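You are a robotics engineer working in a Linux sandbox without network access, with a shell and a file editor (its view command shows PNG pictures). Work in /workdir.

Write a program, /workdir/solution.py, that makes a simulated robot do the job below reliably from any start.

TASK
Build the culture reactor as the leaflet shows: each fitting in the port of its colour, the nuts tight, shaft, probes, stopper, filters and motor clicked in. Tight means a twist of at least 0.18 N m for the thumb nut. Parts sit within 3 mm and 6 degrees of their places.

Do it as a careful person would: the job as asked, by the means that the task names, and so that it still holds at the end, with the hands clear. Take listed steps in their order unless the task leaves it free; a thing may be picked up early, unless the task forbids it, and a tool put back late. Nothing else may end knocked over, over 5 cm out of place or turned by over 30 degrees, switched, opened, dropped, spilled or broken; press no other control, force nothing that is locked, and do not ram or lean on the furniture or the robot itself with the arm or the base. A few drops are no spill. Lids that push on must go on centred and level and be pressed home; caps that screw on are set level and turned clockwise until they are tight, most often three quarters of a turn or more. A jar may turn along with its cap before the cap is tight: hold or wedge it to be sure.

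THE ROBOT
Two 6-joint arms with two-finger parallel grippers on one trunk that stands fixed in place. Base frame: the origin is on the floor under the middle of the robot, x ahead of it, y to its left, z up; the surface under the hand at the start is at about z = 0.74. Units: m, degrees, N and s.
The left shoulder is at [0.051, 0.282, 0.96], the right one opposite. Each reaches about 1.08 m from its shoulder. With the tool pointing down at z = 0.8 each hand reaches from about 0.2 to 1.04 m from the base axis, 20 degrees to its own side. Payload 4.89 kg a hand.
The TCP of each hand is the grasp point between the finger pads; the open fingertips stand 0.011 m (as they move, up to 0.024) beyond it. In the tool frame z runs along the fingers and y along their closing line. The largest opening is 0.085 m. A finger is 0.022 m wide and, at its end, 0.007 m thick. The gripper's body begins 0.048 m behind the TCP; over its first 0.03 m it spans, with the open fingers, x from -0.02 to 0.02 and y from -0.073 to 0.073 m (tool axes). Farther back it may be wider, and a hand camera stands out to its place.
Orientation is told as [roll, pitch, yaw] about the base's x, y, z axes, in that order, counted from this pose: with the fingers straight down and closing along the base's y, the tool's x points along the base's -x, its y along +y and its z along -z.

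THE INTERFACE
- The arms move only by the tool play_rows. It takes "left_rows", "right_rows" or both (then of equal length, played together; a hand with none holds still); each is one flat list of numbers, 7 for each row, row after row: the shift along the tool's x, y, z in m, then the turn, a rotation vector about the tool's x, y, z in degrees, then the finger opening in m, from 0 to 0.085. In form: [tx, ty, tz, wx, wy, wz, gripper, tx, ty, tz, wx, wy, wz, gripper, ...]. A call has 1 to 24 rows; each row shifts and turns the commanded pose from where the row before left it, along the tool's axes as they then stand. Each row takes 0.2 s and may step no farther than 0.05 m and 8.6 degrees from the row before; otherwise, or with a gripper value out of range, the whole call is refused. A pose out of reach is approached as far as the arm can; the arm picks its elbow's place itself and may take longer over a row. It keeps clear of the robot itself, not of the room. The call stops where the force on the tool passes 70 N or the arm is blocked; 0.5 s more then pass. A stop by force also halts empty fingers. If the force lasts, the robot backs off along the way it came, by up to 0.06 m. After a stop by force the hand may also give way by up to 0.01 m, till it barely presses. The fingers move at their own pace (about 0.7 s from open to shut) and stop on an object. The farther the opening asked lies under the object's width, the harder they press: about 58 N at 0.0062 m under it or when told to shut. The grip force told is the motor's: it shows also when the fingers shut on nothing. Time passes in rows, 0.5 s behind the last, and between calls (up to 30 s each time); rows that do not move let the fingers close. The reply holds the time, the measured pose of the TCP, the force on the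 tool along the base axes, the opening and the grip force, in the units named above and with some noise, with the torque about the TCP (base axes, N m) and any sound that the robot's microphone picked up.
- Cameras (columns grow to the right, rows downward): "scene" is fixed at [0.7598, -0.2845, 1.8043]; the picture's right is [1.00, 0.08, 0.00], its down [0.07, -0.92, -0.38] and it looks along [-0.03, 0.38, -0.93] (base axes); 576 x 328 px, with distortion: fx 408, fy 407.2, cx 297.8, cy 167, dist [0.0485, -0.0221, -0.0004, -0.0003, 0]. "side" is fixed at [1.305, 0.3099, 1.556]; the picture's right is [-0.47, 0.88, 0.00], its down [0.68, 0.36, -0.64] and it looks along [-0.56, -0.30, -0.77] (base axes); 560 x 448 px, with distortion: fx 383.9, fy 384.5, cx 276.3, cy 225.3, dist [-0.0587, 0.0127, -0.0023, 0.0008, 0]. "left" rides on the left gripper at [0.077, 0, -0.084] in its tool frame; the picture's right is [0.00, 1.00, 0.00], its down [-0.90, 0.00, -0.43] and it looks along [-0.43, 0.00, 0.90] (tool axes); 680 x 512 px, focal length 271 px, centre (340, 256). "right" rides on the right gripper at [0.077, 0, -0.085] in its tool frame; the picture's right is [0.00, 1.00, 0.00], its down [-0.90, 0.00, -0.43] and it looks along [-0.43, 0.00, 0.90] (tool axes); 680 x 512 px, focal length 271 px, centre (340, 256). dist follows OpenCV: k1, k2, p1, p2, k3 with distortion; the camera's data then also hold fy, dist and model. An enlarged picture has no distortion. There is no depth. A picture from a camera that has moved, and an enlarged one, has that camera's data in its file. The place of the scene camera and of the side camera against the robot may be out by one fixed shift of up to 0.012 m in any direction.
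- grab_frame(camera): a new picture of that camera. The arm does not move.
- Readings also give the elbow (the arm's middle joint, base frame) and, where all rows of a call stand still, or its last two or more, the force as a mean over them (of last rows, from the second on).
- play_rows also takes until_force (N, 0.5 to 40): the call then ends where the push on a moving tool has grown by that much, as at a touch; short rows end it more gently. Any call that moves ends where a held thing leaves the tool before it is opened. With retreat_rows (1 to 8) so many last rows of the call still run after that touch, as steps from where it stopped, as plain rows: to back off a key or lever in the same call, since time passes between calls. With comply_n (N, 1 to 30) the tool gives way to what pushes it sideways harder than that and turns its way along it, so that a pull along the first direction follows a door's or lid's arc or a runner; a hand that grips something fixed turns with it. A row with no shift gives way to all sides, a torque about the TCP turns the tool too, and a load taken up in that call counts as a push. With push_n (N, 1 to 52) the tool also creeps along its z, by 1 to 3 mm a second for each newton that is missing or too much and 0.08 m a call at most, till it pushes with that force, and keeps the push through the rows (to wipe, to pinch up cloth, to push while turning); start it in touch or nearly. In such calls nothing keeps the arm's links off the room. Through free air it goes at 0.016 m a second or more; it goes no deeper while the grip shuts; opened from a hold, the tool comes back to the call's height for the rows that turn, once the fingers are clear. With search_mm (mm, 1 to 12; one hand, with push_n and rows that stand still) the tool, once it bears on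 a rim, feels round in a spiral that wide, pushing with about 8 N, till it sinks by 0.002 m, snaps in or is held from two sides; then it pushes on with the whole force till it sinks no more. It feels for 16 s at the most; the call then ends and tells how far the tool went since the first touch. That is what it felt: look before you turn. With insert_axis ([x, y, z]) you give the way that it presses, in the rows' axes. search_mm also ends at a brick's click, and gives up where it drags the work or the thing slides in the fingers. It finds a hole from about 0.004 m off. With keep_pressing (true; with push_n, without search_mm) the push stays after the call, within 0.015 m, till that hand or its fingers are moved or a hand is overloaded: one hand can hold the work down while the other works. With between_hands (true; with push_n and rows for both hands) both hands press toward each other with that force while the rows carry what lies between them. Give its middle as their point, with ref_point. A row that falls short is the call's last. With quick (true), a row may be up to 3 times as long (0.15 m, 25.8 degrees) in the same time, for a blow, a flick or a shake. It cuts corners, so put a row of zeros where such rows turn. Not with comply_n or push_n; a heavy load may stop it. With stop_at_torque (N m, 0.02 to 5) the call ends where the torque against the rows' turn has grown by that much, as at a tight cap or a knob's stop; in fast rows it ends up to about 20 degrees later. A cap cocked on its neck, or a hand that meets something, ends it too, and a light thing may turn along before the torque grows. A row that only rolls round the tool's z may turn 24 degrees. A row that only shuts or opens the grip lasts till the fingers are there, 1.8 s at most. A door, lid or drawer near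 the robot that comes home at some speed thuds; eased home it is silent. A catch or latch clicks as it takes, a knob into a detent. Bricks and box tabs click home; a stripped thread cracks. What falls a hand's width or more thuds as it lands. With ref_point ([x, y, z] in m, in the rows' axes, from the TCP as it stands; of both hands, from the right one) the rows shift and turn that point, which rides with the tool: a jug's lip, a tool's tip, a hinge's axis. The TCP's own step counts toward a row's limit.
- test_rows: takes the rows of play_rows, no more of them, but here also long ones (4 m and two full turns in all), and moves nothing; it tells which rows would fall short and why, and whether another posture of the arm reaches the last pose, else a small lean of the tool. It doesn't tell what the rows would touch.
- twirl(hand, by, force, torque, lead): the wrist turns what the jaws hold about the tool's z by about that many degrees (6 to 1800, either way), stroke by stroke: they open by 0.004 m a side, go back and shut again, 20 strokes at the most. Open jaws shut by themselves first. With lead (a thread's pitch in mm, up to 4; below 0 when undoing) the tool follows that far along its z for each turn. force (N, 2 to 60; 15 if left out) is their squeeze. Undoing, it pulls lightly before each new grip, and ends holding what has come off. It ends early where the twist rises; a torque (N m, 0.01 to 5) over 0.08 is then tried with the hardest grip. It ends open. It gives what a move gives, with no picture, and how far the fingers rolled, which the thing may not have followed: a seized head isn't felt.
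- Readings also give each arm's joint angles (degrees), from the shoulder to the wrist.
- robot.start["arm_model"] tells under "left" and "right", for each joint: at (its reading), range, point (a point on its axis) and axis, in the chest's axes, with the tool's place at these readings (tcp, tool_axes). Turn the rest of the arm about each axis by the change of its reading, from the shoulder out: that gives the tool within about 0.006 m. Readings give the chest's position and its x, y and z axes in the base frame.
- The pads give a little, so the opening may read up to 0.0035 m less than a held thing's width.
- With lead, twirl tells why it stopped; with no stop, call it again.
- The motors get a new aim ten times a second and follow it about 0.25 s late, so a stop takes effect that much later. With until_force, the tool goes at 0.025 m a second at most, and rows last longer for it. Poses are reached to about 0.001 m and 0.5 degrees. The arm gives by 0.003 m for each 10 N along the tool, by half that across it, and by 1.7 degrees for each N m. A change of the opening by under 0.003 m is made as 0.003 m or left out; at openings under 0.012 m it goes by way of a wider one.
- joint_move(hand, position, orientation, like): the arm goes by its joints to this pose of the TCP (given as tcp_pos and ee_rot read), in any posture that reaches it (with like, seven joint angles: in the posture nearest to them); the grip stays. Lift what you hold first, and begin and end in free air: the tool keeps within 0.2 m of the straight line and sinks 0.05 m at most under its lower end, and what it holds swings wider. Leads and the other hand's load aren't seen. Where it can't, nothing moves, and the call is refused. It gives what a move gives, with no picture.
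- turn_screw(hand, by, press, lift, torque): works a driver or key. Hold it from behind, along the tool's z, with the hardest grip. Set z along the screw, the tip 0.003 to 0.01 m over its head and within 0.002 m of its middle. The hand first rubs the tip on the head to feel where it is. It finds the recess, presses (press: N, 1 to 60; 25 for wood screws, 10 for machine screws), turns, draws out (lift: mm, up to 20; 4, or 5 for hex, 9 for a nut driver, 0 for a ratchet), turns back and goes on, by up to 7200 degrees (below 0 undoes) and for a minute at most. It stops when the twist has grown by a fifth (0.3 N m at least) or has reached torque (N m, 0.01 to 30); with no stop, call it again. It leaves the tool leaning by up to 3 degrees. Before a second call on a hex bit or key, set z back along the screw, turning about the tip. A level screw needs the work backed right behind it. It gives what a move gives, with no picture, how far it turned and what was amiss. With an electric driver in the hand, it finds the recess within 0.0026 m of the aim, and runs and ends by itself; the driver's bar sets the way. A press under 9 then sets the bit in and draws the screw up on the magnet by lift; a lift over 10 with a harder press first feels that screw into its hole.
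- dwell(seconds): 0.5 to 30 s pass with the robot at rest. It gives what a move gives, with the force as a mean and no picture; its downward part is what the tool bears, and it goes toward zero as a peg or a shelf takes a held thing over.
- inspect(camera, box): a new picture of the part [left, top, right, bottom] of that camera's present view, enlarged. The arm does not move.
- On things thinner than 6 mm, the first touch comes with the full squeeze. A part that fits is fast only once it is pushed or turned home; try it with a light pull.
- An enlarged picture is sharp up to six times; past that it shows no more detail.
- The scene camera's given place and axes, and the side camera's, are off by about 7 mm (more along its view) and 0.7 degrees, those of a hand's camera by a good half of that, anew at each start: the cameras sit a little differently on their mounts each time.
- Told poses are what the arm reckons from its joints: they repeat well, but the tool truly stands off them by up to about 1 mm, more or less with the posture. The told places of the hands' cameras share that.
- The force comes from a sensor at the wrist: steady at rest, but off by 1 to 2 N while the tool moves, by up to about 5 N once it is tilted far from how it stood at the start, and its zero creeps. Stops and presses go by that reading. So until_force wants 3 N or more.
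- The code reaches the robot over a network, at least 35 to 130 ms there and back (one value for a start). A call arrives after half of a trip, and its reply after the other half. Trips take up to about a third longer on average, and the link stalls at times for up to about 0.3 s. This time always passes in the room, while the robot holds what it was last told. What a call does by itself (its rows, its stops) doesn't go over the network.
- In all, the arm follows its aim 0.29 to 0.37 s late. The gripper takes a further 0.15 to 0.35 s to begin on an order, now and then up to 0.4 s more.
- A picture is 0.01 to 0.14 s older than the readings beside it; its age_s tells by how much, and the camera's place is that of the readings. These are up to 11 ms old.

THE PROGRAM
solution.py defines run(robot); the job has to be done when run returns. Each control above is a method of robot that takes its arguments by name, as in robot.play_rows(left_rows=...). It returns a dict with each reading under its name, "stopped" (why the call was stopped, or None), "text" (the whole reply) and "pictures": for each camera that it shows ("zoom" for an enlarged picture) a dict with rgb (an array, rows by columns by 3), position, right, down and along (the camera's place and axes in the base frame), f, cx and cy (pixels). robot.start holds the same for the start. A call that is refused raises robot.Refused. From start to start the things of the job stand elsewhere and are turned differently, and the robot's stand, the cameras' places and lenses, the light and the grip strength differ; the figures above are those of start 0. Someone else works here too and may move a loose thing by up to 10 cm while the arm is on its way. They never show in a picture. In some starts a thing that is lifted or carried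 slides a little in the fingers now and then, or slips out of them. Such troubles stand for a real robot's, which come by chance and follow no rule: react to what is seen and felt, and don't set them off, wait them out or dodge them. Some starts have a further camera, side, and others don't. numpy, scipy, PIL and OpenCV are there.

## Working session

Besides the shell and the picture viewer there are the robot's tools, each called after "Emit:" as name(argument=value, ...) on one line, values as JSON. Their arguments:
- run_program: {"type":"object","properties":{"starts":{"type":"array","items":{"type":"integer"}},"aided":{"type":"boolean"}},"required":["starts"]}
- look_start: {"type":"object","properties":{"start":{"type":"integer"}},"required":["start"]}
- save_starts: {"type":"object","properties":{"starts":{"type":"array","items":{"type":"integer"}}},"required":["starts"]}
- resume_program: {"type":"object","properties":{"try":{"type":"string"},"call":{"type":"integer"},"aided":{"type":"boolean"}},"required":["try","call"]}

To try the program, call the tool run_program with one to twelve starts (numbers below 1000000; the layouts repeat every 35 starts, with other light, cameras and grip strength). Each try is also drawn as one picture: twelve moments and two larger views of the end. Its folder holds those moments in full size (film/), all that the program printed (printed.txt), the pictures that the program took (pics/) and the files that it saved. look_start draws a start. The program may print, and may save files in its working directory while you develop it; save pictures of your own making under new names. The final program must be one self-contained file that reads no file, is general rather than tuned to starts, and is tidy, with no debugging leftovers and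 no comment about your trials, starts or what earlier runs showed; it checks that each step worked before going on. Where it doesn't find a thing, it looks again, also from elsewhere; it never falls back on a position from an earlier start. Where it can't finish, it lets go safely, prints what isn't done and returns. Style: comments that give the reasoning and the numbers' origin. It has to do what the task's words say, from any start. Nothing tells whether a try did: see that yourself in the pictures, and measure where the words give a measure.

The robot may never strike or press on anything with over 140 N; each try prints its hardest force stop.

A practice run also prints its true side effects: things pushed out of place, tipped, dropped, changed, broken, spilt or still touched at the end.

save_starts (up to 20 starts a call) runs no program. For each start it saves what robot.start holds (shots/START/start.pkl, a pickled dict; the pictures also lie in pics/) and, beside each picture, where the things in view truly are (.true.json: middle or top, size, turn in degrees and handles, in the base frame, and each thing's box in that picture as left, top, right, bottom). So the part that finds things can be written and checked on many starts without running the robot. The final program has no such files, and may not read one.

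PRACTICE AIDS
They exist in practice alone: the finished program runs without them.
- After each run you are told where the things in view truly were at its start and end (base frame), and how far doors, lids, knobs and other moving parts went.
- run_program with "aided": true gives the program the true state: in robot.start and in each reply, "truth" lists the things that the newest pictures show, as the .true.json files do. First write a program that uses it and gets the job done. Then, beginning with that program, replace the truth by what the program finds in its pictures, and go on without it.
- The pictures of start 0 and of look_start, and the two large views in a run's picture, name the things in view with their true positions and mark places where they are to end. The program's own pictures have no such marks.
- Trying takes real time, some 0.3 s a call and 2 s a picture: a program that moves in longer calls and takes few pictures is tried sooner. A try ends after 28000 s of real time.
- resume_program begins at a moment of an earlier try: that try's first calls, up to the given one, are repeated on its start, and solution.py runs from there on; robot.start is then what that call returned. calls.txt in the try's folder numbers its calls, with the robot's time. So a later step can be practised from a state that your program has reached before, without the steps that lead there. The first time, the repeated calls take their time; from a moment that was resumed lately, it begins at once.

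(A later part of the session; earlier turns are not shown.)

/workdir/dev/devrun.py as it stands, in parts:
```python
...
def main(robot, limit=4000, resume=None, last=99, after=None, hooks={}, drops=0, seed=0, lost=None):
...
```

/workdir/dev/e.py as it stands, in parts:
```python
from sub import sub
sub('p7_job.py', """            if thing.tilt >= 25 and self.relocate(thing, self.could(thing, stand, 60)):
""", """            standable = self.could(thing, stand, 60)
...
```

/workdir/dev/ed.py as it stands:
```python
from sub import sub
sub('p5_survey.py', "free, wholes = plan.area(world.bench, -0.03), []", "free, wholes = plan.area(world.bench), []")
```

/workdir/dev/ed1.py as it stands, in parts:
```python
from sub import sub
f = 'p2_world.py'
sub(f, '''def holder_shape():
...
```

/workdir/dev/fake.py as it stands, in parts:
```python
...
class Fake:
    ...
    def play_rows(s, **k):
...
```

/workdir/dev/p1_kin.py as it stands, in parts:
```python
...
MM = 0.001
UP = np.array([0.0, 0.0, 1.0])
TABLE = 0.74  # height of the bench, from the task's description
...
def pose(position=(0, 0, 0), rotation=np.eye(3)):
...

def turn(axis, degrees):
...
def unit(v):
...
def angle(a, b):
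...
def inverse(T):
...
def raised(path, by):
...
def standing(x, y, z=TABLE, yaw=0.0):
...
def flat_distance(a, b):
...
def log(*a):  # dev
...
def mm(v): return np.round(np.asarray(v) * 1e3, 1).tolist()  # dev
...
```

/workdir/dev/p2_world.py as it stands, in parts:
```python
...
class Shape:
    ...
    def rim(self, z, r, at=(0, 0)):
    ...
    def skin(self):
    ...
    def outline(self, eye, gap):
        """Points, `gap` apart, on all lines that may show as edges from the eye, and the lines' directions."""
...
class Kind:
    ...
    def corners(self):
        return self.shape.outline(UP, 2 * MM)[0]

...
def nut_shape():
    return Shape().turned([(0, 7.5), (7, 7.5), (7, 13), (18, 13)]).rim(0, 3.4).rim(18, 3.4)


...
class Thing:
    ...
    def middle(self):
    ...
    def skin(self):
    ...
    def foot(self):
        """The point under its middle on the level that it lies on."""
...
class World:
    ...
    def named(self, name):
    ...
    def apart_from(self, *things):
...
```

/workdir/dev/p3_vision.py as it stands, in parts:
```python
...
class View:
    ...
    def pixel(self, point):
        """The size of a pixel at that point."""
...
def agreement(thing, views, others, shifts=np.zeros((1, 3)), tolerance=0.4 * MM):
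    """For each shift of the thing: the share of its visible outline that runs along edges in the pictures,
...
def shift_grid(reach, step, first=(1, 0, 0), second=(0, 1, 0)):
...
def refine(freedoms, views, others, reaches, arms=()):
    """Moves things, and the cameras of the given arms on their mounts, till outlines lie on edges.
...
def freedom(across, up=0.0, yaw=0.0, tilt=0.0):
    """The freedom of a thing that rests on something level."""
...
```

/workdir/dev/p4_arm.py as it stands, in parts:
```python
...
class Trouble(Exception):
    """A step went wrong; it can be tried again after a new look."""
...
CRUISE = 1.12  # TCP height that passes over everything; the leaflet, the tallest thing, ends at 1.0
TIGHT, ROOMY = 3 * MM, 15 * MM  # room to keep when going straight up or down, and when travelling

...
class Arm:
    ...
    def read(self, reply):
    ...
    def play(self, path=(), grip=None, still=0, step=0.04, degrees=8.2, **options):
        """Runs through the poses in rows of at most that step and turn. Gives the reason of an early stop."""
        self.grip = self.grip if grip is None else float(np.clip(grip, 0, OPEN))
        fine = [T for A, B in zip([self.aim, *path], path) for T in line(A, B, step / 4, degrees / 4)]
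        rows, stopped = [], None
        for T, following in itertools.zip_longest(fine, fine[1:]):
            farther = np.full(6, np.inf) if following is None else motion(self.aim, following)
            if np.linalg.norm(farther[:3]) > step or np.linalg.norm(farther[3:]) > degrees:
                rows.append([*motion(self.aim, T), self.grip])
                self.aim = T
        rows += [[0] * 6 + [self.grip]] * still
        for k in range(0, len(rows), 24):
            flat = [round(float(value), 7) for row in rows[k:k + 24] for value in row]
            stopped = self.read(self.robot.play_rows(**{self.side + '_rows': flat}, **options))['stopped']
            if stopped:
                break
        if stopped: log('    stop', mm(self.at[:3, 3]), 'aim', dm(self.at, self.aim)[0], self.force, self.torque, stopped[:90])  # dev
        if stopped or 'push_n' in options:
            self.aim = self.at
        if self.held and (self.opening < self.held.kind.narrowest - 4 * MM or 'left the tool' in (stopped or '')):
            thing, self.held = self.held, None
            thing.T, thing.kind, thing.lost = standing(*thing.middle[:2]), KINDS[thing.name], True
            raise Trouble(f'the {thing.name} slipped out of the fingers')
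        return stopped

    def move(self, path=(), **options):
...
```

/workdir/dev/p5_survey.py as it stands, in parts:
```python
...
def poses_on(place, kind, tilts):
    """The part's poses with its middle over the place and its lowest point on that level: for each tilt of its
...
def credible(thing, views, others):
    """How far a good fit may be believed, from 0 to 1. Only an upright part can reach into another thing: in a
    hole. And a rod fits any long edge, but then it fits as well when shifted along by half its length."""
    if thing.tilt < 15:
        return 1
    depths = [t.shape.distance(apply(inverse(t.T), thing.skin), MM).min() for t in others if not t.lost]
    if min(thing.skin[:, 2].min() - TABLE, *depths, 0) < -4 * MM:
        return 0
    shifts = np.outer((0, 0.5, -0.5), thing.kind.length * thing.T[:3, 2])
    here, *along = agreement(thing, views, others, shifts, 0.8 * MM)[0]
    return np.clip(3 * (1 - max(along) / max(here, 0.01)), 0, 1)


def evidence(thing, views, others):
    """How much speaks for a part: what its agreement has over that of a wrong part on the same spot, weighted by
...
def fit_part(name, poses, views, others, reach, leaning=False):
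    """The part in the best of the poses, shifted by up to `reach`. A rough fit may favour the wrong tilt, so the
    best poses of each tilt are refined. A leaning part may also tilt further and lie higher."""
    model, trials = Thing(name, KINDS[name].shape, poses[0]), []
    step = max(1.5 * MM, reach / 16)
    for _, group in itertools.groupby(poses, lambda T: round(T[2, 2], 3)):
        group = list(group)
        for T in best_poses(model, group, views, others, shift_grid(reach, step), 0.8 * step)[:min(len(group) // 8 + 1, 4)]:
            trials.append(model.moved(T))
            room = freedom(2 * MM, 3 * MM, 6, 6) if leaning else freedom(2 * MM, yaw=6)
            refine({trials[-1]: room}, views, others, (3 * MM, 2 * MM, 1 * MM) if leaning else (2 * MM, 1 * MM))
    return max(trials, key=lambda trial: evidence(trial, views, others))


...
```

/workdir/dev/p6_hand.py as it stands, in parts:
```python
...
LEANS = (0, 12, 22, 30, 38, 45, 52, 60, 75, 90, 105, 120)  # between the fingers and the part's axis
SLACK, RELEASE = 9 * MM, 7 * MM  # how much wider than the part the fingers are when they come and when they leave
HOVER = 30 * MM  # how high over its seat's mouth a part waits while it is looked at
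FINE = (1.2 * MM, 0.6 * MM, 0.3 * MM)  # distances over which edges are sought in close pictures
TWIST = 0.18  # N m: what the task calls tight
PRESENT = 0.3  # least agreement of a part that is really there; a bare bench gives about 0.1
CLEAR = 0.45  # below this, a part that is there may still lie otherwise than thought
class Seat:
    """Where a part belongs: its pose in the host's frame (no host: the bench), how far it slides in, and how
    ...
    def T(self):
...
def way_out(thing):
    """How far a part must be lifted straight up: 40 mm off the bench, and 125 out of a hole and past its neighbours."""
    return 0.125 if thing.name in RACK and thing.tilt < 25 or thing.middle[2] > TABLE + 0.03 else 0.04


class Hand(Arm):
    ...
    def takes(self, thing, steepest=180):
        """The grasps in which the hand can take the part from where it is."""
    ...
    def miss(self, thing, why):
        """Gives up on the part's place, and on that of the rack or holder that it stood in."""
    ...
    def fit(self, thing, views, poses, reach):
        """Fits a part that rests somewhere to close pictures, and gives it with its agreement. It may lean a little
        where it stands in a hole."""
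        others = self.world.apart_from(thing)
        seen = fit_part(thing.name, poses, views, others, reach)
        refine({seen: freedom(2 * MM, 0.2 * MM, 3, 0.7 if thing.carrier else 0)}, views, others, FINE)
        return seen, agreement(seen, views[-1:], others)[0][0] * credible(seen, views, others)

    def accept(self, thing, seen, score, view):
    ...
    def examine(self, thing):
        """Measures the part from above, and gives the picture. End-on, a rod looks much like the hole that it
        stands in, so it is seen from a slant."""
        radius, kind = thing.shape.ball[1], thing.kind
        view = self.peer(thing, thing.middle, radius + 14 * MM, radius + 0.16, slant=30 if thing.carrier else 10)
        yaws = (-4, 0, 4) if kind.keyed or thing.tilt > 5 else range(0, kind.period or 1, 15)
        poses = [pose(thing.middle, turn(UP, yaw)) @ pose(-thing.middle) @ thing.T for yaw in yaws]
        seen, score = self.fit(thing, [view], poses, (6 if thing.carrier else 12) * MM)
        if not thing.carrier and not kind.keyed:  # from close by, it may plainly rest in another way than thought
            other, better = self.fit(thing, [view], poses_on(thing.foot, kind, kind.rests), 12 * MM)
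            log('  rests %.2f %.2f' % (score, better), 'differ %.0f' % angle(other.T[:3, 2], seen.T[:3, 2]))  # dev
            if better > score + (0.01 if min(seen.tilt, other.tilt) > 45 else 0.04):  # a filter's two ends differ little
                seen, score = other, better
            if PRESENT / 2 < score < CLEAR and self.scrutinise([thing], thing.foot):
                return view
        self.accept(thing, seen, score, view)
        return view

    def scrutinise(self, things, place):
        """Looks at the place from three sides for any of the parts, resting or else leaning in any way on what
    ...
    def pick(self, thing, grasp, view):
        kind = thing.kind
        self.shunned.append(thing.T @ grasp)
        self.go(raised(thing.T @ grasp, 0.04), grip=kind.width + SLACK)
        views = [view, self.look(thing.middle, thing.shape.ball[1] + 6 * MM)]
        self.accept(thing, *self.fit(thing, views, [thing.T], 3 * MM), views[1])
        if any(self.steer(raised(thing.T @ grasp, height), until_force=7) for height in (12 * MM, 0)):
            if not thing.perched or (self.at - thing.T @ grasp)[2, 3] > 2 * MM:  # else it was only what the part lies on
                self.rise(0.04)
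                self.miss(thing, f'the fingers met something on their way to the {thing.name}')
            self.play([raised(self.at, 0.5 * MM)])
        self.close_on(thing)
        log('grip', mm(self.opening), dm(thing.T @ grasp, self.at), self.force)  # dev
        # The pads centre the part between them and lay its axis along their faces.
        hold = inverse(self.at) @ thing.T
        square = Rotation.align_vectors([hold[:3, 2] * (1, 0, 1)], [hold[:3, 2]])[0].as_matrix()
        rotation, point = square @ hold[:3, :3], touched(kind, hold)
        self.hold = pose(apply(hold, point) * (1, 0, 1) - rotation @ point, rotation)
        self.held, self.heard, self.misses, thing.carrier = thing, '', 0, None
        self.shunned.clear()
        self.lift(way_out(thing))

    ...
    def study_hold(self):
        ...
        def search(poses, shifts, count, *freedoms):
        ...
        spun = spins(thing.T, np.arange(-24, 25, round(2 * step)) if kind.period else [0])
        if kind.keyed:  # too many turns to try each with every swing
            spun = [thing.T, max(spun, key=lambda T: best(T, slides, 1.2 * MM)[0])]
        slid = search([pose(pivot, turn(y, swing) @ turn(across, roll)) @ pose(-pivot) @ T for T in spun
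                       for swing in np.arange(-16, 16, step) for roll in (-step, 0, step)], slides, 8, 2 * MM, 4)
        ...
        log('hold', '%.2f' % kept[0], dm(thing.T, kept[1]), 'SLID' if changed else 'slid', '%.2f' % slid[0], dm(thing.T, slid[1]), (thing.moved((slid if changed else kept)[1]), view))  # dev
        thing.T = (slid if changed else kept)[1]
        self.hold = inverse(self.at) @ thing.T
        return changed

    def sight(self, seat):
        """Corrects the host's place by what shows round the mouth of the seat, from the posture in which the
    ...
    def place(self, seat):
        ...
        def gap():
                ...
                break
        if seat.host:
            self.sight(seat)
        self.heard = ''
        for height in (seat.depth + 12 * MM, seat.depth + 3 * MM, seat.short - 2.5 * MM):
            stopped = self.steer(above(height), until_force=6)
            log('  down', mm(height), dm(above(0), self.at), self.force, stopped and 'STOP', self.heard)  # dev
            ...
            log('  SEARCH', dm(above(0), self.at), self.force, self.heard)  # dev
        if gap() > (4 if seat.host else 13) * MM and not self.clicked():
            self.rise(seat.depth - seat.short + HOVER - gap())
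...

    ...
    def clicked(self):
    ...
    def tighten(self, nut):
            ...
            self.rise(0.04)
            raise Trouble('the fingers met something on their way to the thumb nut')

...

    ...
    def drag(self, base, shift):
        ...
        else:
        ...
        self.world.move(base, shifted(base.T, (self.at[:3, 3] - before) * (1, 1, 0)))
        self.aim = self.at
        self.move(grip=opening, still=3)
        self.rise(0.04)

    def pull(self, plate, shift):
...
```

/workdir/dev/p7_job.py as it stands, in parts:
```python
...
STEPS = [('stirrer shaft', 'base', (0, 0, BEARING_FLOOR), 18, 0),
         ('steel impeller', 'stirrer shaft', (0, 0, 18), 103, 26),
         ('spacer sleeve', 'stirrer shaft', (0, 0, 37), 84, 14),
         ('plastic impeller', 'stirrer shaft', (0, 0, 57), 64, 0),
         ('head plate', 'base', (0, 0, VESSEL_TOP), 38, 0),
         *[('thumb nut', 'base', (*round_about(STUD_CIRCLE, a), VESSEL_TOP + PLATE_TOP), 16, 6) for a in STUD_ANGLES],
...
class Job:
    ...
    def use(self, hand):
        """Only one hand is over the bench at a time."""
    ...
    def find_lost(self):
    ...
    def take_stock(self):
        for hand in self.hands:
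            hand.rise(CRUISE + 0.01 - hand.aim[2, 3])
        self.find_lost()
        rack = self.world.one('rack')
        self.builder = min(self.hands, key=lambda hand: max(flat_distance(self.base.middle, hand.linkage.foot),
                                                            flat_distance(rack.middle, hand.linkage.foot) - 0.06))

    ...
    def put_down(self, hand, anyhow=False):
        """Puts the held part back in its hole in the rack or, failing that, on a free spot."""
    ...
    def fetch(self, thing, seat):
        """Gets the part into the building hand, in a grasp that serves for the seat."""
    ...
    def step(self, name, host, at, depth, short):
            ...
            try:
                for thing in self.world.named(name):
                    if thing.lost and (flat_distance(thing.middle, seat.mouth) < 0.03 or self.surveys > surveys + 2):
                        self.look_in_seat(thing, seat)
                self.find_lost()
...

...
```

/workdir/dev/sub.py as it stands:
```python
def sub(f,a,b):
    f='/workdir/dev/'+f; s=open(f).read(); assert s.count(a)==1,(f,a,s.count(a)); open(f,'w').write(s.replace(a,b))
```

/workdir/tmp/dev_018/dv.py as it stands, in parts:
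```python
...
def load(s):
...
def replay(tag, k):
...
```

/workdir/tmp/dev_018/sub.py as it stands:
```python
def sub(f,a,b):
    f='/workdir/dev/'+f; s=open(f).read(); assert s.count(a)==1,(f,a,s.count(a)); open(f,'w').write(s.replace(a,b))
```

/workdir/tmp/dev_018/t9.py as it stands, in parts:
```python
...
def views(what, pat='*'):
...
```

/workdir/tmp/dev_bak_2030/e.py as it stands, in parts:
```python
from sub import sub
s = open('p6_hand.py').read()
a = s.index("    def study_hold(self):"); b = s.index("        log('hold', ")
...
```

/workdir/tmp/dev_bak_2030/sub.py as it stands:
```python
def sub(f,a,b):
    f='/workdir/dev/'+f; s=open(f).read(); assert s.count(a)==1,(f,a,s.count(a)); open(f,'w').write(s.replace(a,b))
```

View /workdir/tmp/a.png

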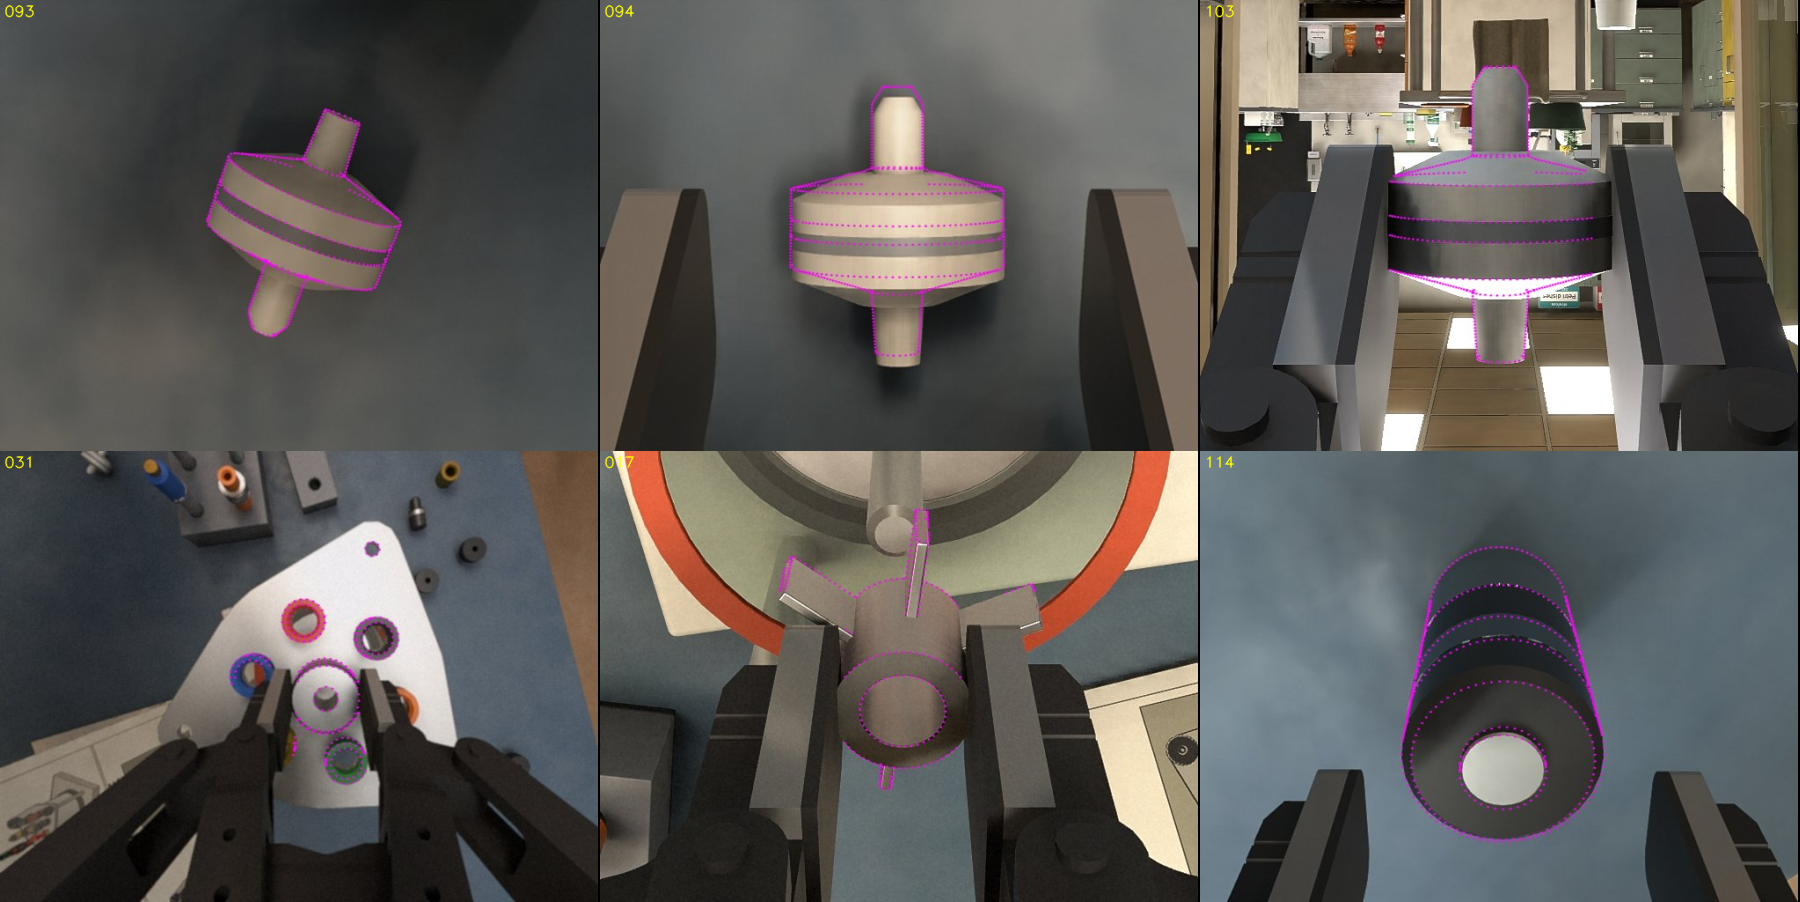

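```bash
cd /workdir/dev; cat > e1.py <<'EOF'
from sub import sub
sub('p2_world.py', ".rim(0, 3.4).rim(18, 3.4)", ".rim(0, 4.3).rim(18, 3.4)")
sub('p2_world.py', "        return self.shape.outline(UP, 2 * MM)[0]", "        return np.r_[self.shape.outline(UP, 2 * MM)[0], np.zeros((1, 3))]")
sub('p5_survey.py', """        return 0
    shifts = np.outer""", """        return 0
    if thing.tilt > 155:
        return 1
    shifts = np.outer""")
sub('p5_survey.py', "hole. And a rod fits any long edge", "hole. And a lying rod fits any long edge")
sub('p6_hand.py', """        where it stands in a hole.\"\"\"
        others = self.world.apart_from(thing)
        seen = fit_part(thing.name, poses, views, others, reach)
        refine({seen: freedom(2 * MM, 0.2 * MM, 3, 0.7 if thing.carrier else 0)}, views, others, FINE)
        return seen, agreement(seen, views[-1:], others)[0][0] * credible(seen, views, others)
""", """        where it stands in a hole, and pictures from two postures may disagree by a good millimetre.\"\"\"
        others, shifts = self.world.apart_from(thing), shift_grid(1.5 * MM * (len(views) - 1), 0.4 * MM)
        seen = fit_part(thing.name, poses, views, others, reach)
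        refine({seen: freedom(2 * MM, 0.2 * MM, 3, 0.7 if thing.carrier else 0)}, views, others, FINE)
        return seen, agreement(seen, views[-1:], others, shifts)[0].max() * credible(seen, views, others)

    def reconsider(self, thing, views, seen, score):
        \"\"\"The fit, or a better one if the part plainly rests in another way than thought.\"\"\"
        if thing.carrier or thing.kind.keyed:
            return seen, score
        other, better = self.fit(thing, views, poses_on(thing.foot, thing.kind, thing.kind.rests), 12 * MM)
        log('  rests %.2f %.2f' % (score, better), 'differ %.0f' % angle(other.T[:3, 2], seen.T[:3, 2]))  # dev
        margin = 0.01 if 45 < seen.tilt < 135 and 45 < other.tilt < 135 else 0.04  # a filter's two ends differ little
        return (other, better) if better > score + margin else (seen, score)
""")
sub('p6_hand.py', """        if not thing.carrier and not kind.keyed:  # from close by, it may plainly rest in another way than thought
            other, better = self.fit(thing, [view], poses_on(thing.foot, kind, kind.rests), 12 * MM)
            log('  rests %.2f %.2f' % (score, better), 'differ %.0f' % angle(other.T[:3, 2], seen.T[:3, 2]))  # dev
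            if better > score + (0.01 if min(seen.tilt, other.tilt) > 45 else 0.04):  # a filter's two ends differ little
                seen, score = other, better
            if PRESENT / 2 < score < CLEAR and self.scrutinise([thing], thing.foot):
                return view
        self.accept(thing, seen, score, view)
        return view
""", """        seen, score = self.reconsider(thing, [view], seen, score)
        if thing.carrier or kind.keyed or not PRESENT / 2 < score < CLEAR or not self.scrutinise([thing], thing.foot):
            self.accept(thing, seen, score, view)
        return view
""")
sub('p6_hand.py', """        self.accept(thing, *self.fit(thing, views, [thing.T], 3 * MM), views[1])
""", """        axis, (seen, score) = thing.T[:3, 2], self.fit(thing, views, [thing.T], 3 * MM)
        if score < CLEAR + 0.15:
            seen, score = self.reconsider(thing, views, seen, score)
        self.accept(thing, seen, score, views[1])
        if angle(axis, thing.T[:3, 2]) > 15 or np.linalg.norm((thing.T @ grasp - self.shunned[-1])[:3, 3]) > 8 * MM:
            self.shunned.pop()
            raise Trouble(f'the {thing.name} lies otherwise than thought')
""")
EOF
./py e1.py; ./py t45.py; cat t32.py | head -50
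```

```text
035_start114 45 ['90: 0.24 ev 0.005', '52: 0.53 ev 0.119', '180: 0.61 ev 0.176', '0: 0.56 ev 0.134']
035_start114 46 ['90: 0.24 ev 0.000', '52: 0.54 ev 0.121', '180: 0.60 ev 0.170', '0: 0.56 ev 0.118']
035_start114 47 ['90: 0.30 ev 0.045', '52: 0.48 ev 0.122', '180: 0.39 ev 0.115', '0: 0.54 ev 0.120']
035_start114 43 ['90: 0.25 ev 0.003', '52: 0.34 ev 0.052', '180: 0.33 ev 0.039', '0: 0.59 ev 0.134']
035_start114 44 ['90: 0.33 ev 0.067', '52: 0.44 ev 0.126', '180: 0.32 ev 0.083', '0: 0.73 ev 0.186']
035_start115 45 ['90: 0.18 ev -0.028', '52: 0.44 ev 0.082', '180: 0.33 ev 0.034', '0: 0.66 ev 0.154']
035_start115 46 ['90: 0.32 ev 0.037', '52: 0.40 ev 0.097', '180: 0.33 ev 0.058', '0: 0.77 ev 0.200']
"""offline recovery plans: layout, then cases name:where"""
from t7 import *
import p7_job, random
def settle(s, thing, seen, score, view):
    k = KINDS[thing.name]
    if thing.carrier or thing.foot[2] > TABLE + .004 or getattr(thing, 'keep', None) is thing.T: return
    rests = [0, 108, 180] if thing.name == 'plastic impeller' else k.rests
    t = min(rests, key=lambda r: abs(r - thing.tilt) - 10 * (r == 0))
    if abs(t - thing.tilt) > 3: print('    settles %.0f -> %.0f' % (thing.tilt, t), file=sys.stderr); thing.T = standing(*thing.middle[:2], yaw=bearing(thing.T[:3, 2])) @ k.rest(t, 0)
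def case(s, name, where):
    job = stock(s); st = ALL[:]; n = [x[0] for x in st].index(name); p7_job.STEPS[:] = st[:n]; p1_kin.LOG[:] = []; dry(job); p7_job.STEPS[:] = st
    Hand.accept = settle; Job.find_lost = lambda s: [setattr(t, 'lost', False) for t in s.world.things]
    w = job.world; t = job.choose(name); rack = w.one('rack'); k = t.kind; t.carrier = None
    if where[0] == 'rack': t.T = rack.T @ standing(where[1] * MM, where[2] * MM, RACK_TOP * MM, where[3]) @ k.rest(k.rests[0], 0)
    elif where[0] == 'lean': t.T = rack.T @ standing(where[1] * MM, where[2] * MM, 0, where[3]) @ k.rest(where[4], 0)
    elif where[0] == 'base': t.T = job.base.T @ standing(where[1] * MM, where[2] * MM, where[3] * MM, where[4]) @ k.rest(where[5], 0)
    else: t.T = standing(*job.free_spots(t)[0], yaw=where[2]) @ k.rest(where[1], 0)
    t.keep = t.T; out = []; t0 = time.process_time()
    p1_kin.LOG[:] = [lambda *a: out.append('%s@%.0f' % (' '.join(map(str, a[:3] + a[4:] if a[0] == 'relocate' else a[:3])), time.process_time() - t0)) if a[0].strip() in ('relocate', 'TROUBLE', 'pick', 'shoved', 'sidestep', 'put down') else None]
    try:
        with contextlib.redirect_stdout(io.StringIO()): job.step(*st[n])
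    except Trouble as e: out.append('FAIL')
    print(s, name, where, 'room %.1f' % (1e3 * w.room(t.shape, raised(t.keep[None], 2 * MM), [t])[0]), '::', ' | '.join(out), flush=True)
ALL = p7_job.STEPS[:]; p7_job.ATTEMPTS = 1
if __name__ == '__main__':
    for a in sys.argv[1:]: case(*eval(a))
```

```bash
cd /workdir/dev; cat > e1.py <<'EOF'
from sub import sub
sub('p5_survey.py', """    step = max(1.5 * MM, reach / 16)
    for _, group in itertools.groupby(poses, lambda T: round(T[2, 2], 3)):
        group = list(group)
""", """    for _, group in itertools.groupby(poses, lambda T: round(T[2, 2], 3)):
        group = list(group)
        step = max(1.5 * MM, reach / 16)
        if len(group) == 1:  # end-on, one rim is easily taken for the next
            step = max(step / 2, 2 * views[0].pixel(model.middle)) if views else step
""")
EOF
./py e1.py; ./py t45.py; ./py t32.py "5,'thumb nut',('bench',180,40)" "7,'thumb nut',('bench',180,40)" "9,'thumb nut',('bench',52,100)"; grep -n "fit_part" p*.py
```

```text
035_start114 45 ['90: 0.24 ev 0.005', '52: 0.53 ev 0.119', '180: 0.61 ev 0.176', '0: 0.56 ev 0.126']
035_start114 46 ['90: 0.24 ev 0.000', '52: 0.54 ev 0.121', '180: 0.60 ev 0.169', '0: 0.59 ev 0.130']
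035_start114 47 ['90: 0.30 ev 0.045', '52: 0.48 ev 0.122', '180: 0.65 ev 0.169', '0: 0.50 ev 0.131']
035_start114 43 ['90: 0.25 ev 0.003', '52: 0.34 ev 0.052', '180: 0.33 ev 0.039', '0: 0.59 ev 0.134']
035_start114 44 ['90: 0.33 ev 0.067', '52: 0.44 ev 0.126', '180: 0.33 ev 0.083', '0: 0.73 ev 0.186']
035_start115 45 ['90: 0.18 ev -0.028', '52: 0.44 ev 0.082', '180: 0.34 ev 0.043', '0: 0.66 ev 0.154']
035_start115 46 ['90: 0.32 ev 0.037', '52: 0.40 ev 0.097', '180: 0.33 ev 0.058', '0: 0.77 ev 0.200']
5 thumb nut ('bench', 180, 40) room 4.0 :: relocate thumb nut left lean 120 tilt 180 to 100@45 | relocate thumb nut left lean 45 tilt 90 to 0@48 | pick thumb nut lean 0@48
7 thumb nut ('bench', 180, 40) room 4.0 :: pick thumb nut lean 0@0
9 thumb nut ('bench', 52, 100) room 4.0 :: relocate thumb nut left lean 52 tilt 52 to 0@3 | pick thumb nut lean 0@3
p5_survey.py:296:def fit_part(name, poses, views, others, reach, leaning=False):
p5_survey.py:327:        seen = fit_part(name, poses, near, known, reach)
p6_hand.py:137:        seen = fit_part(thing.name, poses, views, others, reach)
p6_hand.py:182:                seen = fit_part(thing.name, poses_on((*place[:2], z), thing.kind, tilts), views, others, reach, leaning)    settles 100 -> 90
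```

```bash
cd /workdir/dev; cat > e1.py <<'EOF'
from sub import sub
sub('p6_hand.py', """        margin = 0.01 if 45 < seen.tilt < 135 and 45 < other.tilt < 135 else 0.04  # a filter's two ends differ little
        return (other, better) if better > score + margin else (seen, score)
""", """        margin = 1.02 if 45 < seen.tilt < 135 and 45 < other.tilt < 135 else 1.1  # a filter's two ends differ little
        old, new = (evidence(fit, views, self.world.apart_from(thing)) for fit in (seen, other))
        return (other, better) if new > max(old, margin * old) else (seen, score)
""")
sub('p5_survey.py', """        step = max(1.5 * MM, reach / 16)
        if len(group) == 1:  # end-on, one rim is easily taken for the next
            step = max(step / 2, 2 * views[0].pixel(model.middle)) if views else step
""", """        step = max(1.5 * MM, reach / 16) / (2 if len(group) == 1 else 1)  # end-on, one rim is easily taken for the next
""")
EOF
./py e1.py; cat > t47.py <<'EOF'
"""examine's decision on logged pictures: does it switch where it should not?"""
from dv import *
from p6_hand import *
import glob,re,p1_kin
from multiprocessing import Pool
cv2.setNumThreads(1)
class H(Hand):
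    def __init__(s,w): s.world=w
def one(a):
    tag,k=a
    name,T,v,w,tr=replay(tag,k)
    thing=min(w.named(name),key=lambda t:flat_distance(t.middle,T[:3,3])); thing.T=T; h=H(w)
    if thing.carrier or thing.kind.keyed: return
    seen,score=h.fit(thing,[v],[T],3*MM)
    s2,sc2=h.reconsider(thing,[v],seen,score)
    if angle(s2.T[:3,2],T[:3,2])>15: return tag,k,name,'tilt %.0f -> %.0f differ %.0f  %.2f -> %.2f'%(seen.tilt,s2.tilt,angle(s2.T[:3,2],T[:3,2]),score,sc2)
    return 0
jobs=[]
for f in glob.glob('/workdir/log/035*/log.txt'):
    for l in open(f):
        m=re.search(r's fit .*agree (-?[\d.]+) #(\d+)',l)
        if m and float(m.group(1))>.2: jobs.append((f.split('/')[3],int(m.group(2))))
with Pool(4) as p: R=p.map(one,jobs)
print(len([r for r in R if r is not None])); [print(r) for r in R if r]
EOF
nproc; time ./py t47.py
```

```text
2
356
('035_start127', 99, 'filter', 'tilt 90 -> 90 differ 180  0.70 -> 0.65')
('035_start127', 108, 'filter', 'tilt 48 -> 90 differ 42  0.68 -> 0.49')
('035_start121', 114, 'filter', 'tilt 90 -> 90 differ 180  0.62 -> 0.63')
('035_start119', 86, 'filter', 'tilt 90 -> 90 differ 180  0.58 -> 0.57')
('035_start119', 94, 'filter', 'tilt 90 -> 48 differ 42  0.65 -> 0.45')
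('035_start114', 45, 'thumb nut', 'tilt 0 -> 180 differ 180  0.55 -> 0.61')
('035_start114', 46, 'thumb nut', 'tilt 0 -> 180 differ 180  0.60 -> 0.60')
('035_start114', 47, 'thumb nut', 'tilt 0 -> 180 differ 180  0.50 -> 0.65')
real	1m48.880s
user	3m18.121s
sys	0m4.967s
```

```bash
cd /workdir/dev; cat > e1.py <<'EOF'
from sub import sub
sub('p6_hand.py', """        margin = 1.02 if 45 < seen.tilt < 135 and 45 < other.tilt < 135 else 1.1  # a filter's two ends differ little
        old, new = (evidence(fit, views, self.world.apart_from(thing)) for fit in (seen, other))
        return (other, better) if new > max(old, margin * old) else (seen, score)
""", """        margin = 0.01 if 45 < seen.tilt < 135 and 45 < other.tilt < 135 else 0.04  # a filter's two ends differ little
        if seen.T[2, 2] * other.T[2, 2] < -0.9:  # seen end-on, both ways up fit: the one that explains more edges is it
            old, new = (evidence(fit, views, self.world.apart_from(thing)) for fit in (seen, other))
            margin = -0.1 if new > 1.15 * abs(old) else margin
        return (other, better) if better > score + margin else (seen, score)
""")
sub('p4_arm.py', """            thing.T, thing.kind, thing.lost = standing(*thing.middle[:2]), KINDS[thing.name], True
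""", """            self.aim = self.at
            self.play(grip=thing.kind.width + SLACK, still=1)  # shut fingers might still cage it, and drop it from on high
            thing.T, thing.kind, thing.lost = standing(*thing.middle[:2]), KINDS[thing.name], True
""")
sub('p6_hand.py', """SLACK, RELEASE = 9 * MM, 7 * MM  # how much wider than the part the fingers are when they come and when they leave
""", "")
sub('p4_arm.py', """TIGHT, ROOMY =""", """SLACK, RELEASE = 9 * MM, 7 * MM  # how much wider than a part the fingers are when they come and when they leave
TIGHT, ROOMY =""")
sub('p6_hand.py', """        thing.T = (slid if changed else kept)[1]
        self.hold = inverse(self.at) @ thing.T
        return changed
""", """        thing.lost = max(slid[0], kept[0]) < FAINT
        if not thing.lost:
            thing.T = (slid if changed else kept)[1]
            self.hold = inverse(self.at) @ thing.T
        return changed and not thing.lost
""")
sub('p6_hand.py', """        if seat.host:
            self.sight(seat)
        self.heard = ''
""", """        if seat.host and thing.lost:
            raise Trouble(f'the {thing.name} has slid far in the fingers')
        if seat.host:
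            self.sight(seat)
        self.heard = ''
""")
sub('p6_hand.py', """        if gap() > (4 if seat.host else 13) * MM and not self.clicked():""", """        if gap() > (4 if seat.host else 13) * MM and not self.clicked() and not thing.lost:""")
sub('p6_hand.py', """        for height in (seat.depth + 12 * MM, seat.depth + 3 * MM, seat.short - 2.5 * MM):
""", """        for height in (seat.depth + 12 * MM, seat.depth + 3 * MM, seat.short - 2.5 * MM):
""")
sub('p6_hand.py', """PRESENT = 0.3  # least""", """FAINT = 0.2  # least agreement of a held part, which may be seen against the clutter of the room
PRESENT = 0.3  # least""")
sub('p6_hand.py', """            raise Trouble('the fingers met something on their way to the thumb nut')""", """            self.miss(nut, 'the fingers met something on their way to the thumb nut')""")
sub('p7_job.py', """            try:
                for thing in self.world.named(name):
""", """            try:
                for hand in self.hands:
                    if hand.held and hand.held.lost:  # it is somewhere in the hand, and is best seen on the bench
                        self.put_down(hand, anyhow=True)
                for thing in self.world.named(name):
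""")
EOF
./py e1.py; time ./py t47.py; grep -n "lost" p7_job.py p5_survey.py | cut -c1-170
```

```text
356
('035_start121', 114, 'filter', 'tilt 90 -> 90 differ 180  0.62 -> 0.63')
('035_start114', 45, 'thumb nut', 'tilt 0 -> 180 differ 180  0.55 -> 0.61')
('035_start114', 46, 'thumb nut', 'tilt 0 -> 180 differ 180  0.60 -> 0.60')
('035_start114', 47, 'thumb nut', 'tilt 0 -> 180 differ 180  0.50 -> 0.65')
p7_job.py:71:    def find_lost(self):
p7_job.py:74:            if not any(thing.lost for thing in world.things):
p7_job.py:76:            self.ready &= not self.base.lost
p7_job.py:78:                thing.lost |= again == 2
p7_job.py:86:            log('survey', [(t.name[:5], mm(t.middle[:2])) for t in world.things[1:] if t.name in BIG], 'LOST' * any(t.lost for t in world.things), [t.name fo
p7_job.py:90:            places = Plan(views).clutter([t for t in world.things[1:] if not t.lost], world.shelves())
p7_job.py:93:                lost = [thing for thing in world.things if thing.lost and thing.name not in BIG]
p7_job.py:94:                if lost and places:
p7_job.py:96:                        self.nearest_hand(places[0]).scrutinise(lost, places[0])
p7_job.py:102:        self.find_lost()
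p7_job.py:398:        thing.lost = not thing.carrier  # it may lie otherwise than thought
p7_job.py:426:        if self.ready and not self.base.lost:
p7_job.py:427:            thing.T, thing.carrier, thing.lost = seat.T, seat.host, False
p7_job.py:431:                thing.lost = thing.lost or thing.carrier is seat.host
p7_job.py:435:        parts = [t for t in self.world.named(name) if t not in self.fitted and not t.lost]
p7_job.py:449:                    if hand.held and hand.held.lost:  # it is somewhere in the hand, and is best seen on the bench
p7_job.py:452:                    if thing.lost and (flat_distance(thing.middle, seat.mouth) < 0.03 or self.surveys > surveys + 2):
p7_job.py:454:                self.find_lost()
p5_survey.py:170:def hunt_big_things(views, world, lost):
p5_survey.py:175:    for thing in world.apart_from(*lost):
p5_survey.py:195:    for thing in lost:
p5_survey.py:198:            trials.append((hunt(whole, [t for t in others if not t.lost], allowed), whole.T))
p5_survey.py:204:        thing.lost = score < 0.35
p5_survey.py:205:        if not thing.lost:
p5_survey.py:232:    """Checks the large things, and looks for those that are lost."""
p5_survey.py:233:    things = [thing for thing in map(world.one, BIG) if thing.lost or not thing.carrier]
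p5_survey.py:236:        if not thing.lost and thing.name != 'leaflet':
p5_survey.py:240:            thing.lost = score[0] < 0.2
p5_survey.py:241:    lost = [thing for thing in things if thing.lost]
p5_survey.py:244:        align_cameras(views, [whole for whole in hunt_big_things(views, world, lost) if whole.name != 'leaflet'])
p5_survey.py:246:    wholes = hunt_big_things(views, world, lost)
p5_survey.py:247:    arms = [] if len(lost) < len(BIG) else list({view.arm: None for view in views})  # few things tell too little
p5_survey.py:279:    depths = [t.shape.distance(apply(inverse(t.T), thing.skin), MM).min() for t in others if not t.lost]
p5_survey.py:315:    taken = [t.T[:3, 3] for t in world.things if t.carrier is rack and not t.lost]
p5_survey.py:321:    """Checks the loose parts, and looks for those that are lost: where they last were, in holes, and on the bench
p5_survey.py:331:    known = [t for t in world.things[1:] if not t.lost and t not in loose]
p5_survey.py:333:        thing.lost = thing.lost or in_place(thing, None, thing.T)[0] < 0.03
p5_survey.py:334:    wanted, known, plan = [t for t in world.things if t.lost], [t for t in world.things[1:] if not t.lost], Plan(views)
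p5_survey.py:355:        thing = next(t for t in wanted if t.lost and t.name == seen.name)
p5_survey.py:356:        thing.T, thing.carrier, thing.lost = seen.T, seen.carrier, False
p5_survey.py:358:    return [t for t in wanted if not t.lost]
real	1m44.046s
user	3m9.261s
sys	0m4.824s
```

```bash
cd /workdir/dev; cat > e1.py <<'EOF'
from sub import sub
sub('p4_arm.py', """            self.aim = self.at
            self.play(grip=thing.kind.width + SLACK""", """            self.play(grip=thing.kind.width + SLACK""")
sub('p6_hand.py', """    return 0.125 if thing.name in RACK and thing.tilt < 25 or thing.middle[2] > TABLE + 0.03 else 0.04""", """    if thing.tilt < 25:
        return 0.125 if thing.name in RACK or thing.foot[2] > TABLE + 0.015 else 0.04
    return 0.125 if thing.middle[2] > TABLE + 0.03 else 0.04""")
EOF
./py e1.py; cat > exp1.py <<'EOF'
"""dev only: how does a dropped motor roll?"""
from p7_job import *
import p1_kin, pickle, os, time
def film(R, name, side):
    frames = []
    for k in range(40):
        r = R.grab_frame(camera='scene'); p = r['pictures']['scene']; frames.append((r['t'] - p.get('age_s', 0), p))
        if k < 14:
            r = R.grab_frame(camera=side); p = r['pictures'][side]; frames.append((r['t'] - p.get('age_s', 0), p))
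        if k > 10: time.sleep(.2)
        if k > 26: break
    pickle.dump(frames, open('/workdir/log/%s/film_%s.pkl' % (os.path.basename(os.getcwd()), name), 'wb'))
def drop(job, R, name, tilt, height, speed):
    h, m = job.builder, job.world.one('motor'); name_, host, at, depth, short = STEPS[-1]
    seat = Seat(job.world.one(host), pose(np.array(at) * MM), depth, short)
    if tilt == 0: job.fetch(m, seat)
    else:
        if m.tilt < 25: return
        v = job.use(h).examine(m); g = sorted(h.takes(m), key=lambda g: abs(angle(-g[:3, 2], UP) - 60))[0]; h.pick(m, g, v)
    if 0 < tilt < 90:
        T = pose(m.middle, turn(np.cross(m.T[:3, 2], UP), 90 - tilt)) @ pose(-m.middle) @ h.aim; h.move([raised(T, .02)], still=1)
    h.move([raised(h.aim, TABLE + height - m.skin[:, 2].min())], still=1)
    way = unit(np.cross(m.T[:3, 2], UP)) if tilt else unit((np.array([.72, 0, 0]) - m.middle) * (1, 1, 0))
    if way @ (np.array([.72, 0, 0]) - m.middle) < 0: way = -way
    d = h.aim[:3, :3].T @ way * speed * .2; h.held = None
    rows = [[*d, 0, 0, 0, 0]] * (1 if speed else 0) + [[*d, 0, 0, 0, .042]] * 2
    t0 = R.t; r = h.read(R.play_rows(**{h.side + '_rows': [float(x) for row in rows for x in row]})); h.aim = h.at; h.grip = .042
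    p1_kin.log('DROP', name, mm(m.middle), 'call %.2f-%.2f' % (t0, R.t), mm(way), r['stopped']); film(R, name, h.side)
    m.T, m.lost = standing(*m.middle[:2]), True
    job.find_lost(); p1_kin.log('FOUND', name, mm(m.middle), m.tilt, m.lost)
    return m.lost
def make(cases):
    def after(job, R):
        for k, c in enumerate(cases):
            if drop(job, R, '%d_%d_%d_%d' % (k, c[0], c[1] * 1e3, c[2] * 1e3), *c): break
    return after
EOF
cat > /workdir/solution.py <<'EOF'
import sys; sys.path.insert(0,'/workdir/dev'); import devrun, exp1
def run(robot): devrun.main(robot, 3000, resume='035_start111/18', last=17, after=exp1.make([(90,.02,.04),(45,.02,0),(0,.02,.125),(90,.02,.125),(0,.16,0),(0,.16,0),(0,.16,.1)]))
EOF
./py -c "
import pickle
from p7_job import *
for s in (111,119,120,121,125,131): print(s, pickle.load(open('/workdir/log/035_start%d/18.pkl'%s,'rb'))[2])"
```

```text
111 762
119 791
120 912
121 848
125 670
131 691
```

Emit:
resume_program(try="035_start111", call=762)

```text
start 111: the program ran to its end; ended at 1346 s after 13 calls; force stops 0; side effects: none; picture: runs/036_start111/film.png
truly, at the start (base frame, m): reactor base middle [0.715, -0.07, 0.806], turned 180.0 degrees; steel impeller middle [0.601, 0.085, 0.75], turned -147.0 degrees; spacer sleeve middle [0.763, 0.075, 0.75], turned 84.0 degrees; plastic impeller middle [0.826, 0.194, 0.75], turned -52.0 degrees; drive coupling middle [0.65, 0.202, 0.749], turned -4.0 degrees; head plate middle [0.975, -0.029, 0.752], turned -86.0 degrees; air pipe middle [0.51, -0.212, 0.804], turned 157.0 degrees; vent condenser middle [0.571, -0.186, 0.787], turned 157.0 degrees; stirrer shaft middle [0.468, -0.194, 0.804], turned 157.0 degrees; thumb nut middle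 [0.845, 0.054, 0.749], turned 14.0 degrees; thumb nut middle [0.727, -0.215, 0.749], turned -106.0 degrees; thumb nut middle [0.707, 0.078, 0.749], turned 126.0 degrees; acidity probe middle [0.529, -0.168, 0.799], turned 157.0 degrees; oxygen probe middle [0.552, -0.23, 0.799], turned 157.0 degrees; temperature probe middle [0.487, -0.15, 0.794], turned 157.0 degrees; blanking stopper middle [0.389, -0.191, 0.749], turned 78.0 degrees
truly, at the end (base frame, m): reactor base middle [0.715, -0.07, 0.806], turned -180.0 degrees; steel impeller middle [0.714, -0.07, 0.795], turned -160.0 degrees; spacer sleeve middle [0.715, -0.07, 0.814], turned 83.0 degrees; plastic impeller middle [0.716, -0.073, 0.834], turned -60.0 degrees; drive coupling middle [0.715, -0.07, 0.883], turned -22.0 degrees; head plate middle [0.715, -0.084, 0.862], turned 180.0 degrees; air pipe middle [0.751, -0.07, 0.848], turned -160.0 degrees; vent condenser middle [0.733, -0.04, 0.866], turned -128.0 degrees; stirrer shaft middle [0.715, -0.07, 0.828], turned 162.0 degrees; thumb nut middle [0.654, -0.028, 0.865], turned -33.0 degrees; thumb nut middle [0.715, -0.144, 0.865], turned -142.0 degrees; thumb nut middle [0.775, -0.027, 0.865], turned 79.0 degrees; acidity probe middle [0.679, -0.071, 0.848], turned 81.0 degrees; oxygen probe middle [0.697, -0.102, 0.848], turned -120.0 degrees; temperature probe middle [0.733, -0.102, 0.853], turned 132.0 degrees; blanking stopper middle [0.697, -0.039, 0.866], turned -165.0 degrees
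```

```bash
tail -22 /workdir/log/036_start111/log.txt | cut -c1-200
```

```text
768/1336s fit motor [365.7, -10.5, 759.5] by [0.0, -0.3, 0.5] tilt 90.0 agree 0.75 #2
768/1336s     off [0.0, -0.2, 1.8] [0.2, 0.2, 0.2]
769/1338s     off [0.2, -0.4, 2.0] [0.2, 0.2, 0.3]
771/1342s grip 38.9 ([-1.0, -0.1, 0.3], [-0.4, 0.0, -0.4]) [-0.7 -2.3  1.1]
772/1343s     risen [0.3, -0.1, 1.8] [-0.2, 0.3, -0.2]
774/1346s DROP 0_90_20_40 [366.2, -10.7, 778.4] call 1344.30-1346.20 [533.4, 845.9, -0.0] None
775/1346s Traceback (most recent call last):
  File "/workdir/dev/devrun.py", line 93, in main
    if after: after(job, R)
              ~~~~~^^^^^^^^
  File "/workdir/dev/exp1.py", line 35, in after
    if drop(job, R, '%d_%d_%d_%d' % (k, c[0], c[1] * 1e3, c[2] * 1e3), *c): break
       ~~~~^^^^^^^^^^^^^^^^^^^^^^^^^^^^^^^^^^^^^^^^^^^^^^^^^^^^^^^^^^^^^^^
  File "/workdir/dev/exp1.py", line 28, in drop
    p1_kin.log('DROP', name, mm(m.middle), 'call %.2f-%.2f' % (t0, R.t), mm(way), r['stopped']); film(R, name, h.side)
                                                                                                 ~~~~^^^^^^^^^^^^^^^^^
  File "/workdir/dev/exp1.py", line 7, in film
    r = R.grab_frame(camera='scene'); p = r['pictures']['scene']; frames.append((r['t'] - p.get('age_s', 0), p))
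                                                                                 ~^^^^^
KeyError: 't'

775/1346s end cpu 3 mem 143
```

```bash
cd /workdir; ls runs/036_start111/pics | tail -4; cat runs/036_start111/pics/$(ls runs/036_start111/pics | grep scene.json | tail -1); tail -5 runs/036_start111/calls.txt | cut -c1-200; cd dev; cat > e1.py <<'EOF'
from sub import sub
sub('exp1.py', """        r = R.grab_frame(camera='scene'); p = r['pictures']['scene']; frames.append((r['t'] - p.get('age_s', 0), p))
""", """        r = R.grab_frame(camera='scene'); p = r['pictures']['scene']; frames.append((r.get('t', 0), p))
        if k < 2: p1_kin.log(list(r), list(p), r['text'][:400])
""")
sub('exp1.py', "frames.append((r['t'] - p.get('age_s', 0), p))", "frames.append((r.get('t', 0), p))")
EOF
./py e1.py
```

```text
826_zoom.json
826_zoom.png
833_scene.json
833_scene.png
{"position": [0.712, 0.3341, 1.834], "right": [-0.9948, -0.1023, 0.0], "down": [-0.0996, 0.9686, -0.2276], "along": [0.0233, -0.2264, -0.9738], "f": 328.2, "cx": 297.8, "cy": 167.0, "fy": 327.6, "dist": [0.0485, -0.0221, -0.0004, -0.0003, 0], "model": "radial", "age_s": 0.035}771 1341.7 s play_rows
772 1343.2 s play_rows
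773 1344.3 s play_rows
774 1346.2 s play_rows
775 1346.4 s grab_frame
```

Emit:
resume_program(try="035_start111", call=762)

```text
start 111: the program ran to its end; ended at 2076 s after 585 calls; force stops 0; side effects: bio motor on the floor; picture: runs/037_start111/film.png
truly, at the start (base frame, m): reactor base middle [0.715, -0.07, 0.806], turned 180.0 degrees; steel impeller middle [0.601, 0.085, 0.75], turned -147.0 degrees; spacer sleeve middle [0.763, 0.075, 0.75], turned 84.0 degrees; plastic impeller middle [0.826, 0.194, 0.75], turned -52.0 degrees; drive coupling middle [0.65, 0.202, 0.749], turned -4.0 degrees; head plate middle [0.975, -0.029, 0.752], turned -86.0 degrees; air pipe middle [0.51, -0.212, 0.804], turned 157.0 degrees; vent condenser middle [0.571, -0.186, 0.787], turned 157.0 degrees; stirrer shaft middle [0.468, -0.194, 0.804], turned 157.0 degrees; thumb nut middle [0.845, 0.054, 0.749], turned 14.0 degrees; thumb nut middle [0.727, -0.215, 0.749], turned -106.0 degrees; thumb nut middle [0.707, 0.078, 0.749], turned 126.0 degrees; acidity probe middle [0.529, -0.168, 0.799], turned 157.0 degrees; oxygen probe middle [0.552, -0.23, 0.799], turned 157.0 degrees; temperature probe middle [0.487, -0.15, 0.794], turned 157.0 degrees; blanking stopper middle [0.389, -0.191, 0.749], turned 78.0 degrees
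truly, at the end (base frame, m): reactor base middle [0.715, -0.07, 0.806], turned -180.0 degrees; steel impeller middle [0.714, -0.07, 0.795], turned -160.0 degrees; spacer sleeve middle [0.715, -0.07, 0.814], turned 83.0 degrees; drive coupling middle [0.715, -0.07, 0.883], turned -22.0 degrees; head plate middle [0.715, -0.084, 0.862], turned 180.0 degrees; air pipe middle [0.751, -0.07, 0.848], turned -160.0 degrees; vent condenser middle [0.733, -0.04, 0.866], turned -128.0 degrees; thumb nut middle [0.654, -0.028, 0.865], turned -33.0 degrees; thumb nut middle [0.715, -0.144, 0.865], turned -142.0 degrees; thumb nut middle [0.775, -0.027, 0.865], turned 79.0 degrees; acidity probe middle [0.679, -0.071, 0.848], turned 81.0 degrees; oxygen probe middle [0.697, -0.102, 0.848], turned -120.0 degrees; temperature probe middle [0.733, -0.102, 0.853], turned 132.0 degrees; blanking stopper middle [0.697, -0.039, 0.866], turned -165.0 degrees; air filter middle [0.733, -0.04, 0.915], turned -93.0 degrees; air filter middle [0.751, -0.07, 0.915], turned -124.0 degrees
```

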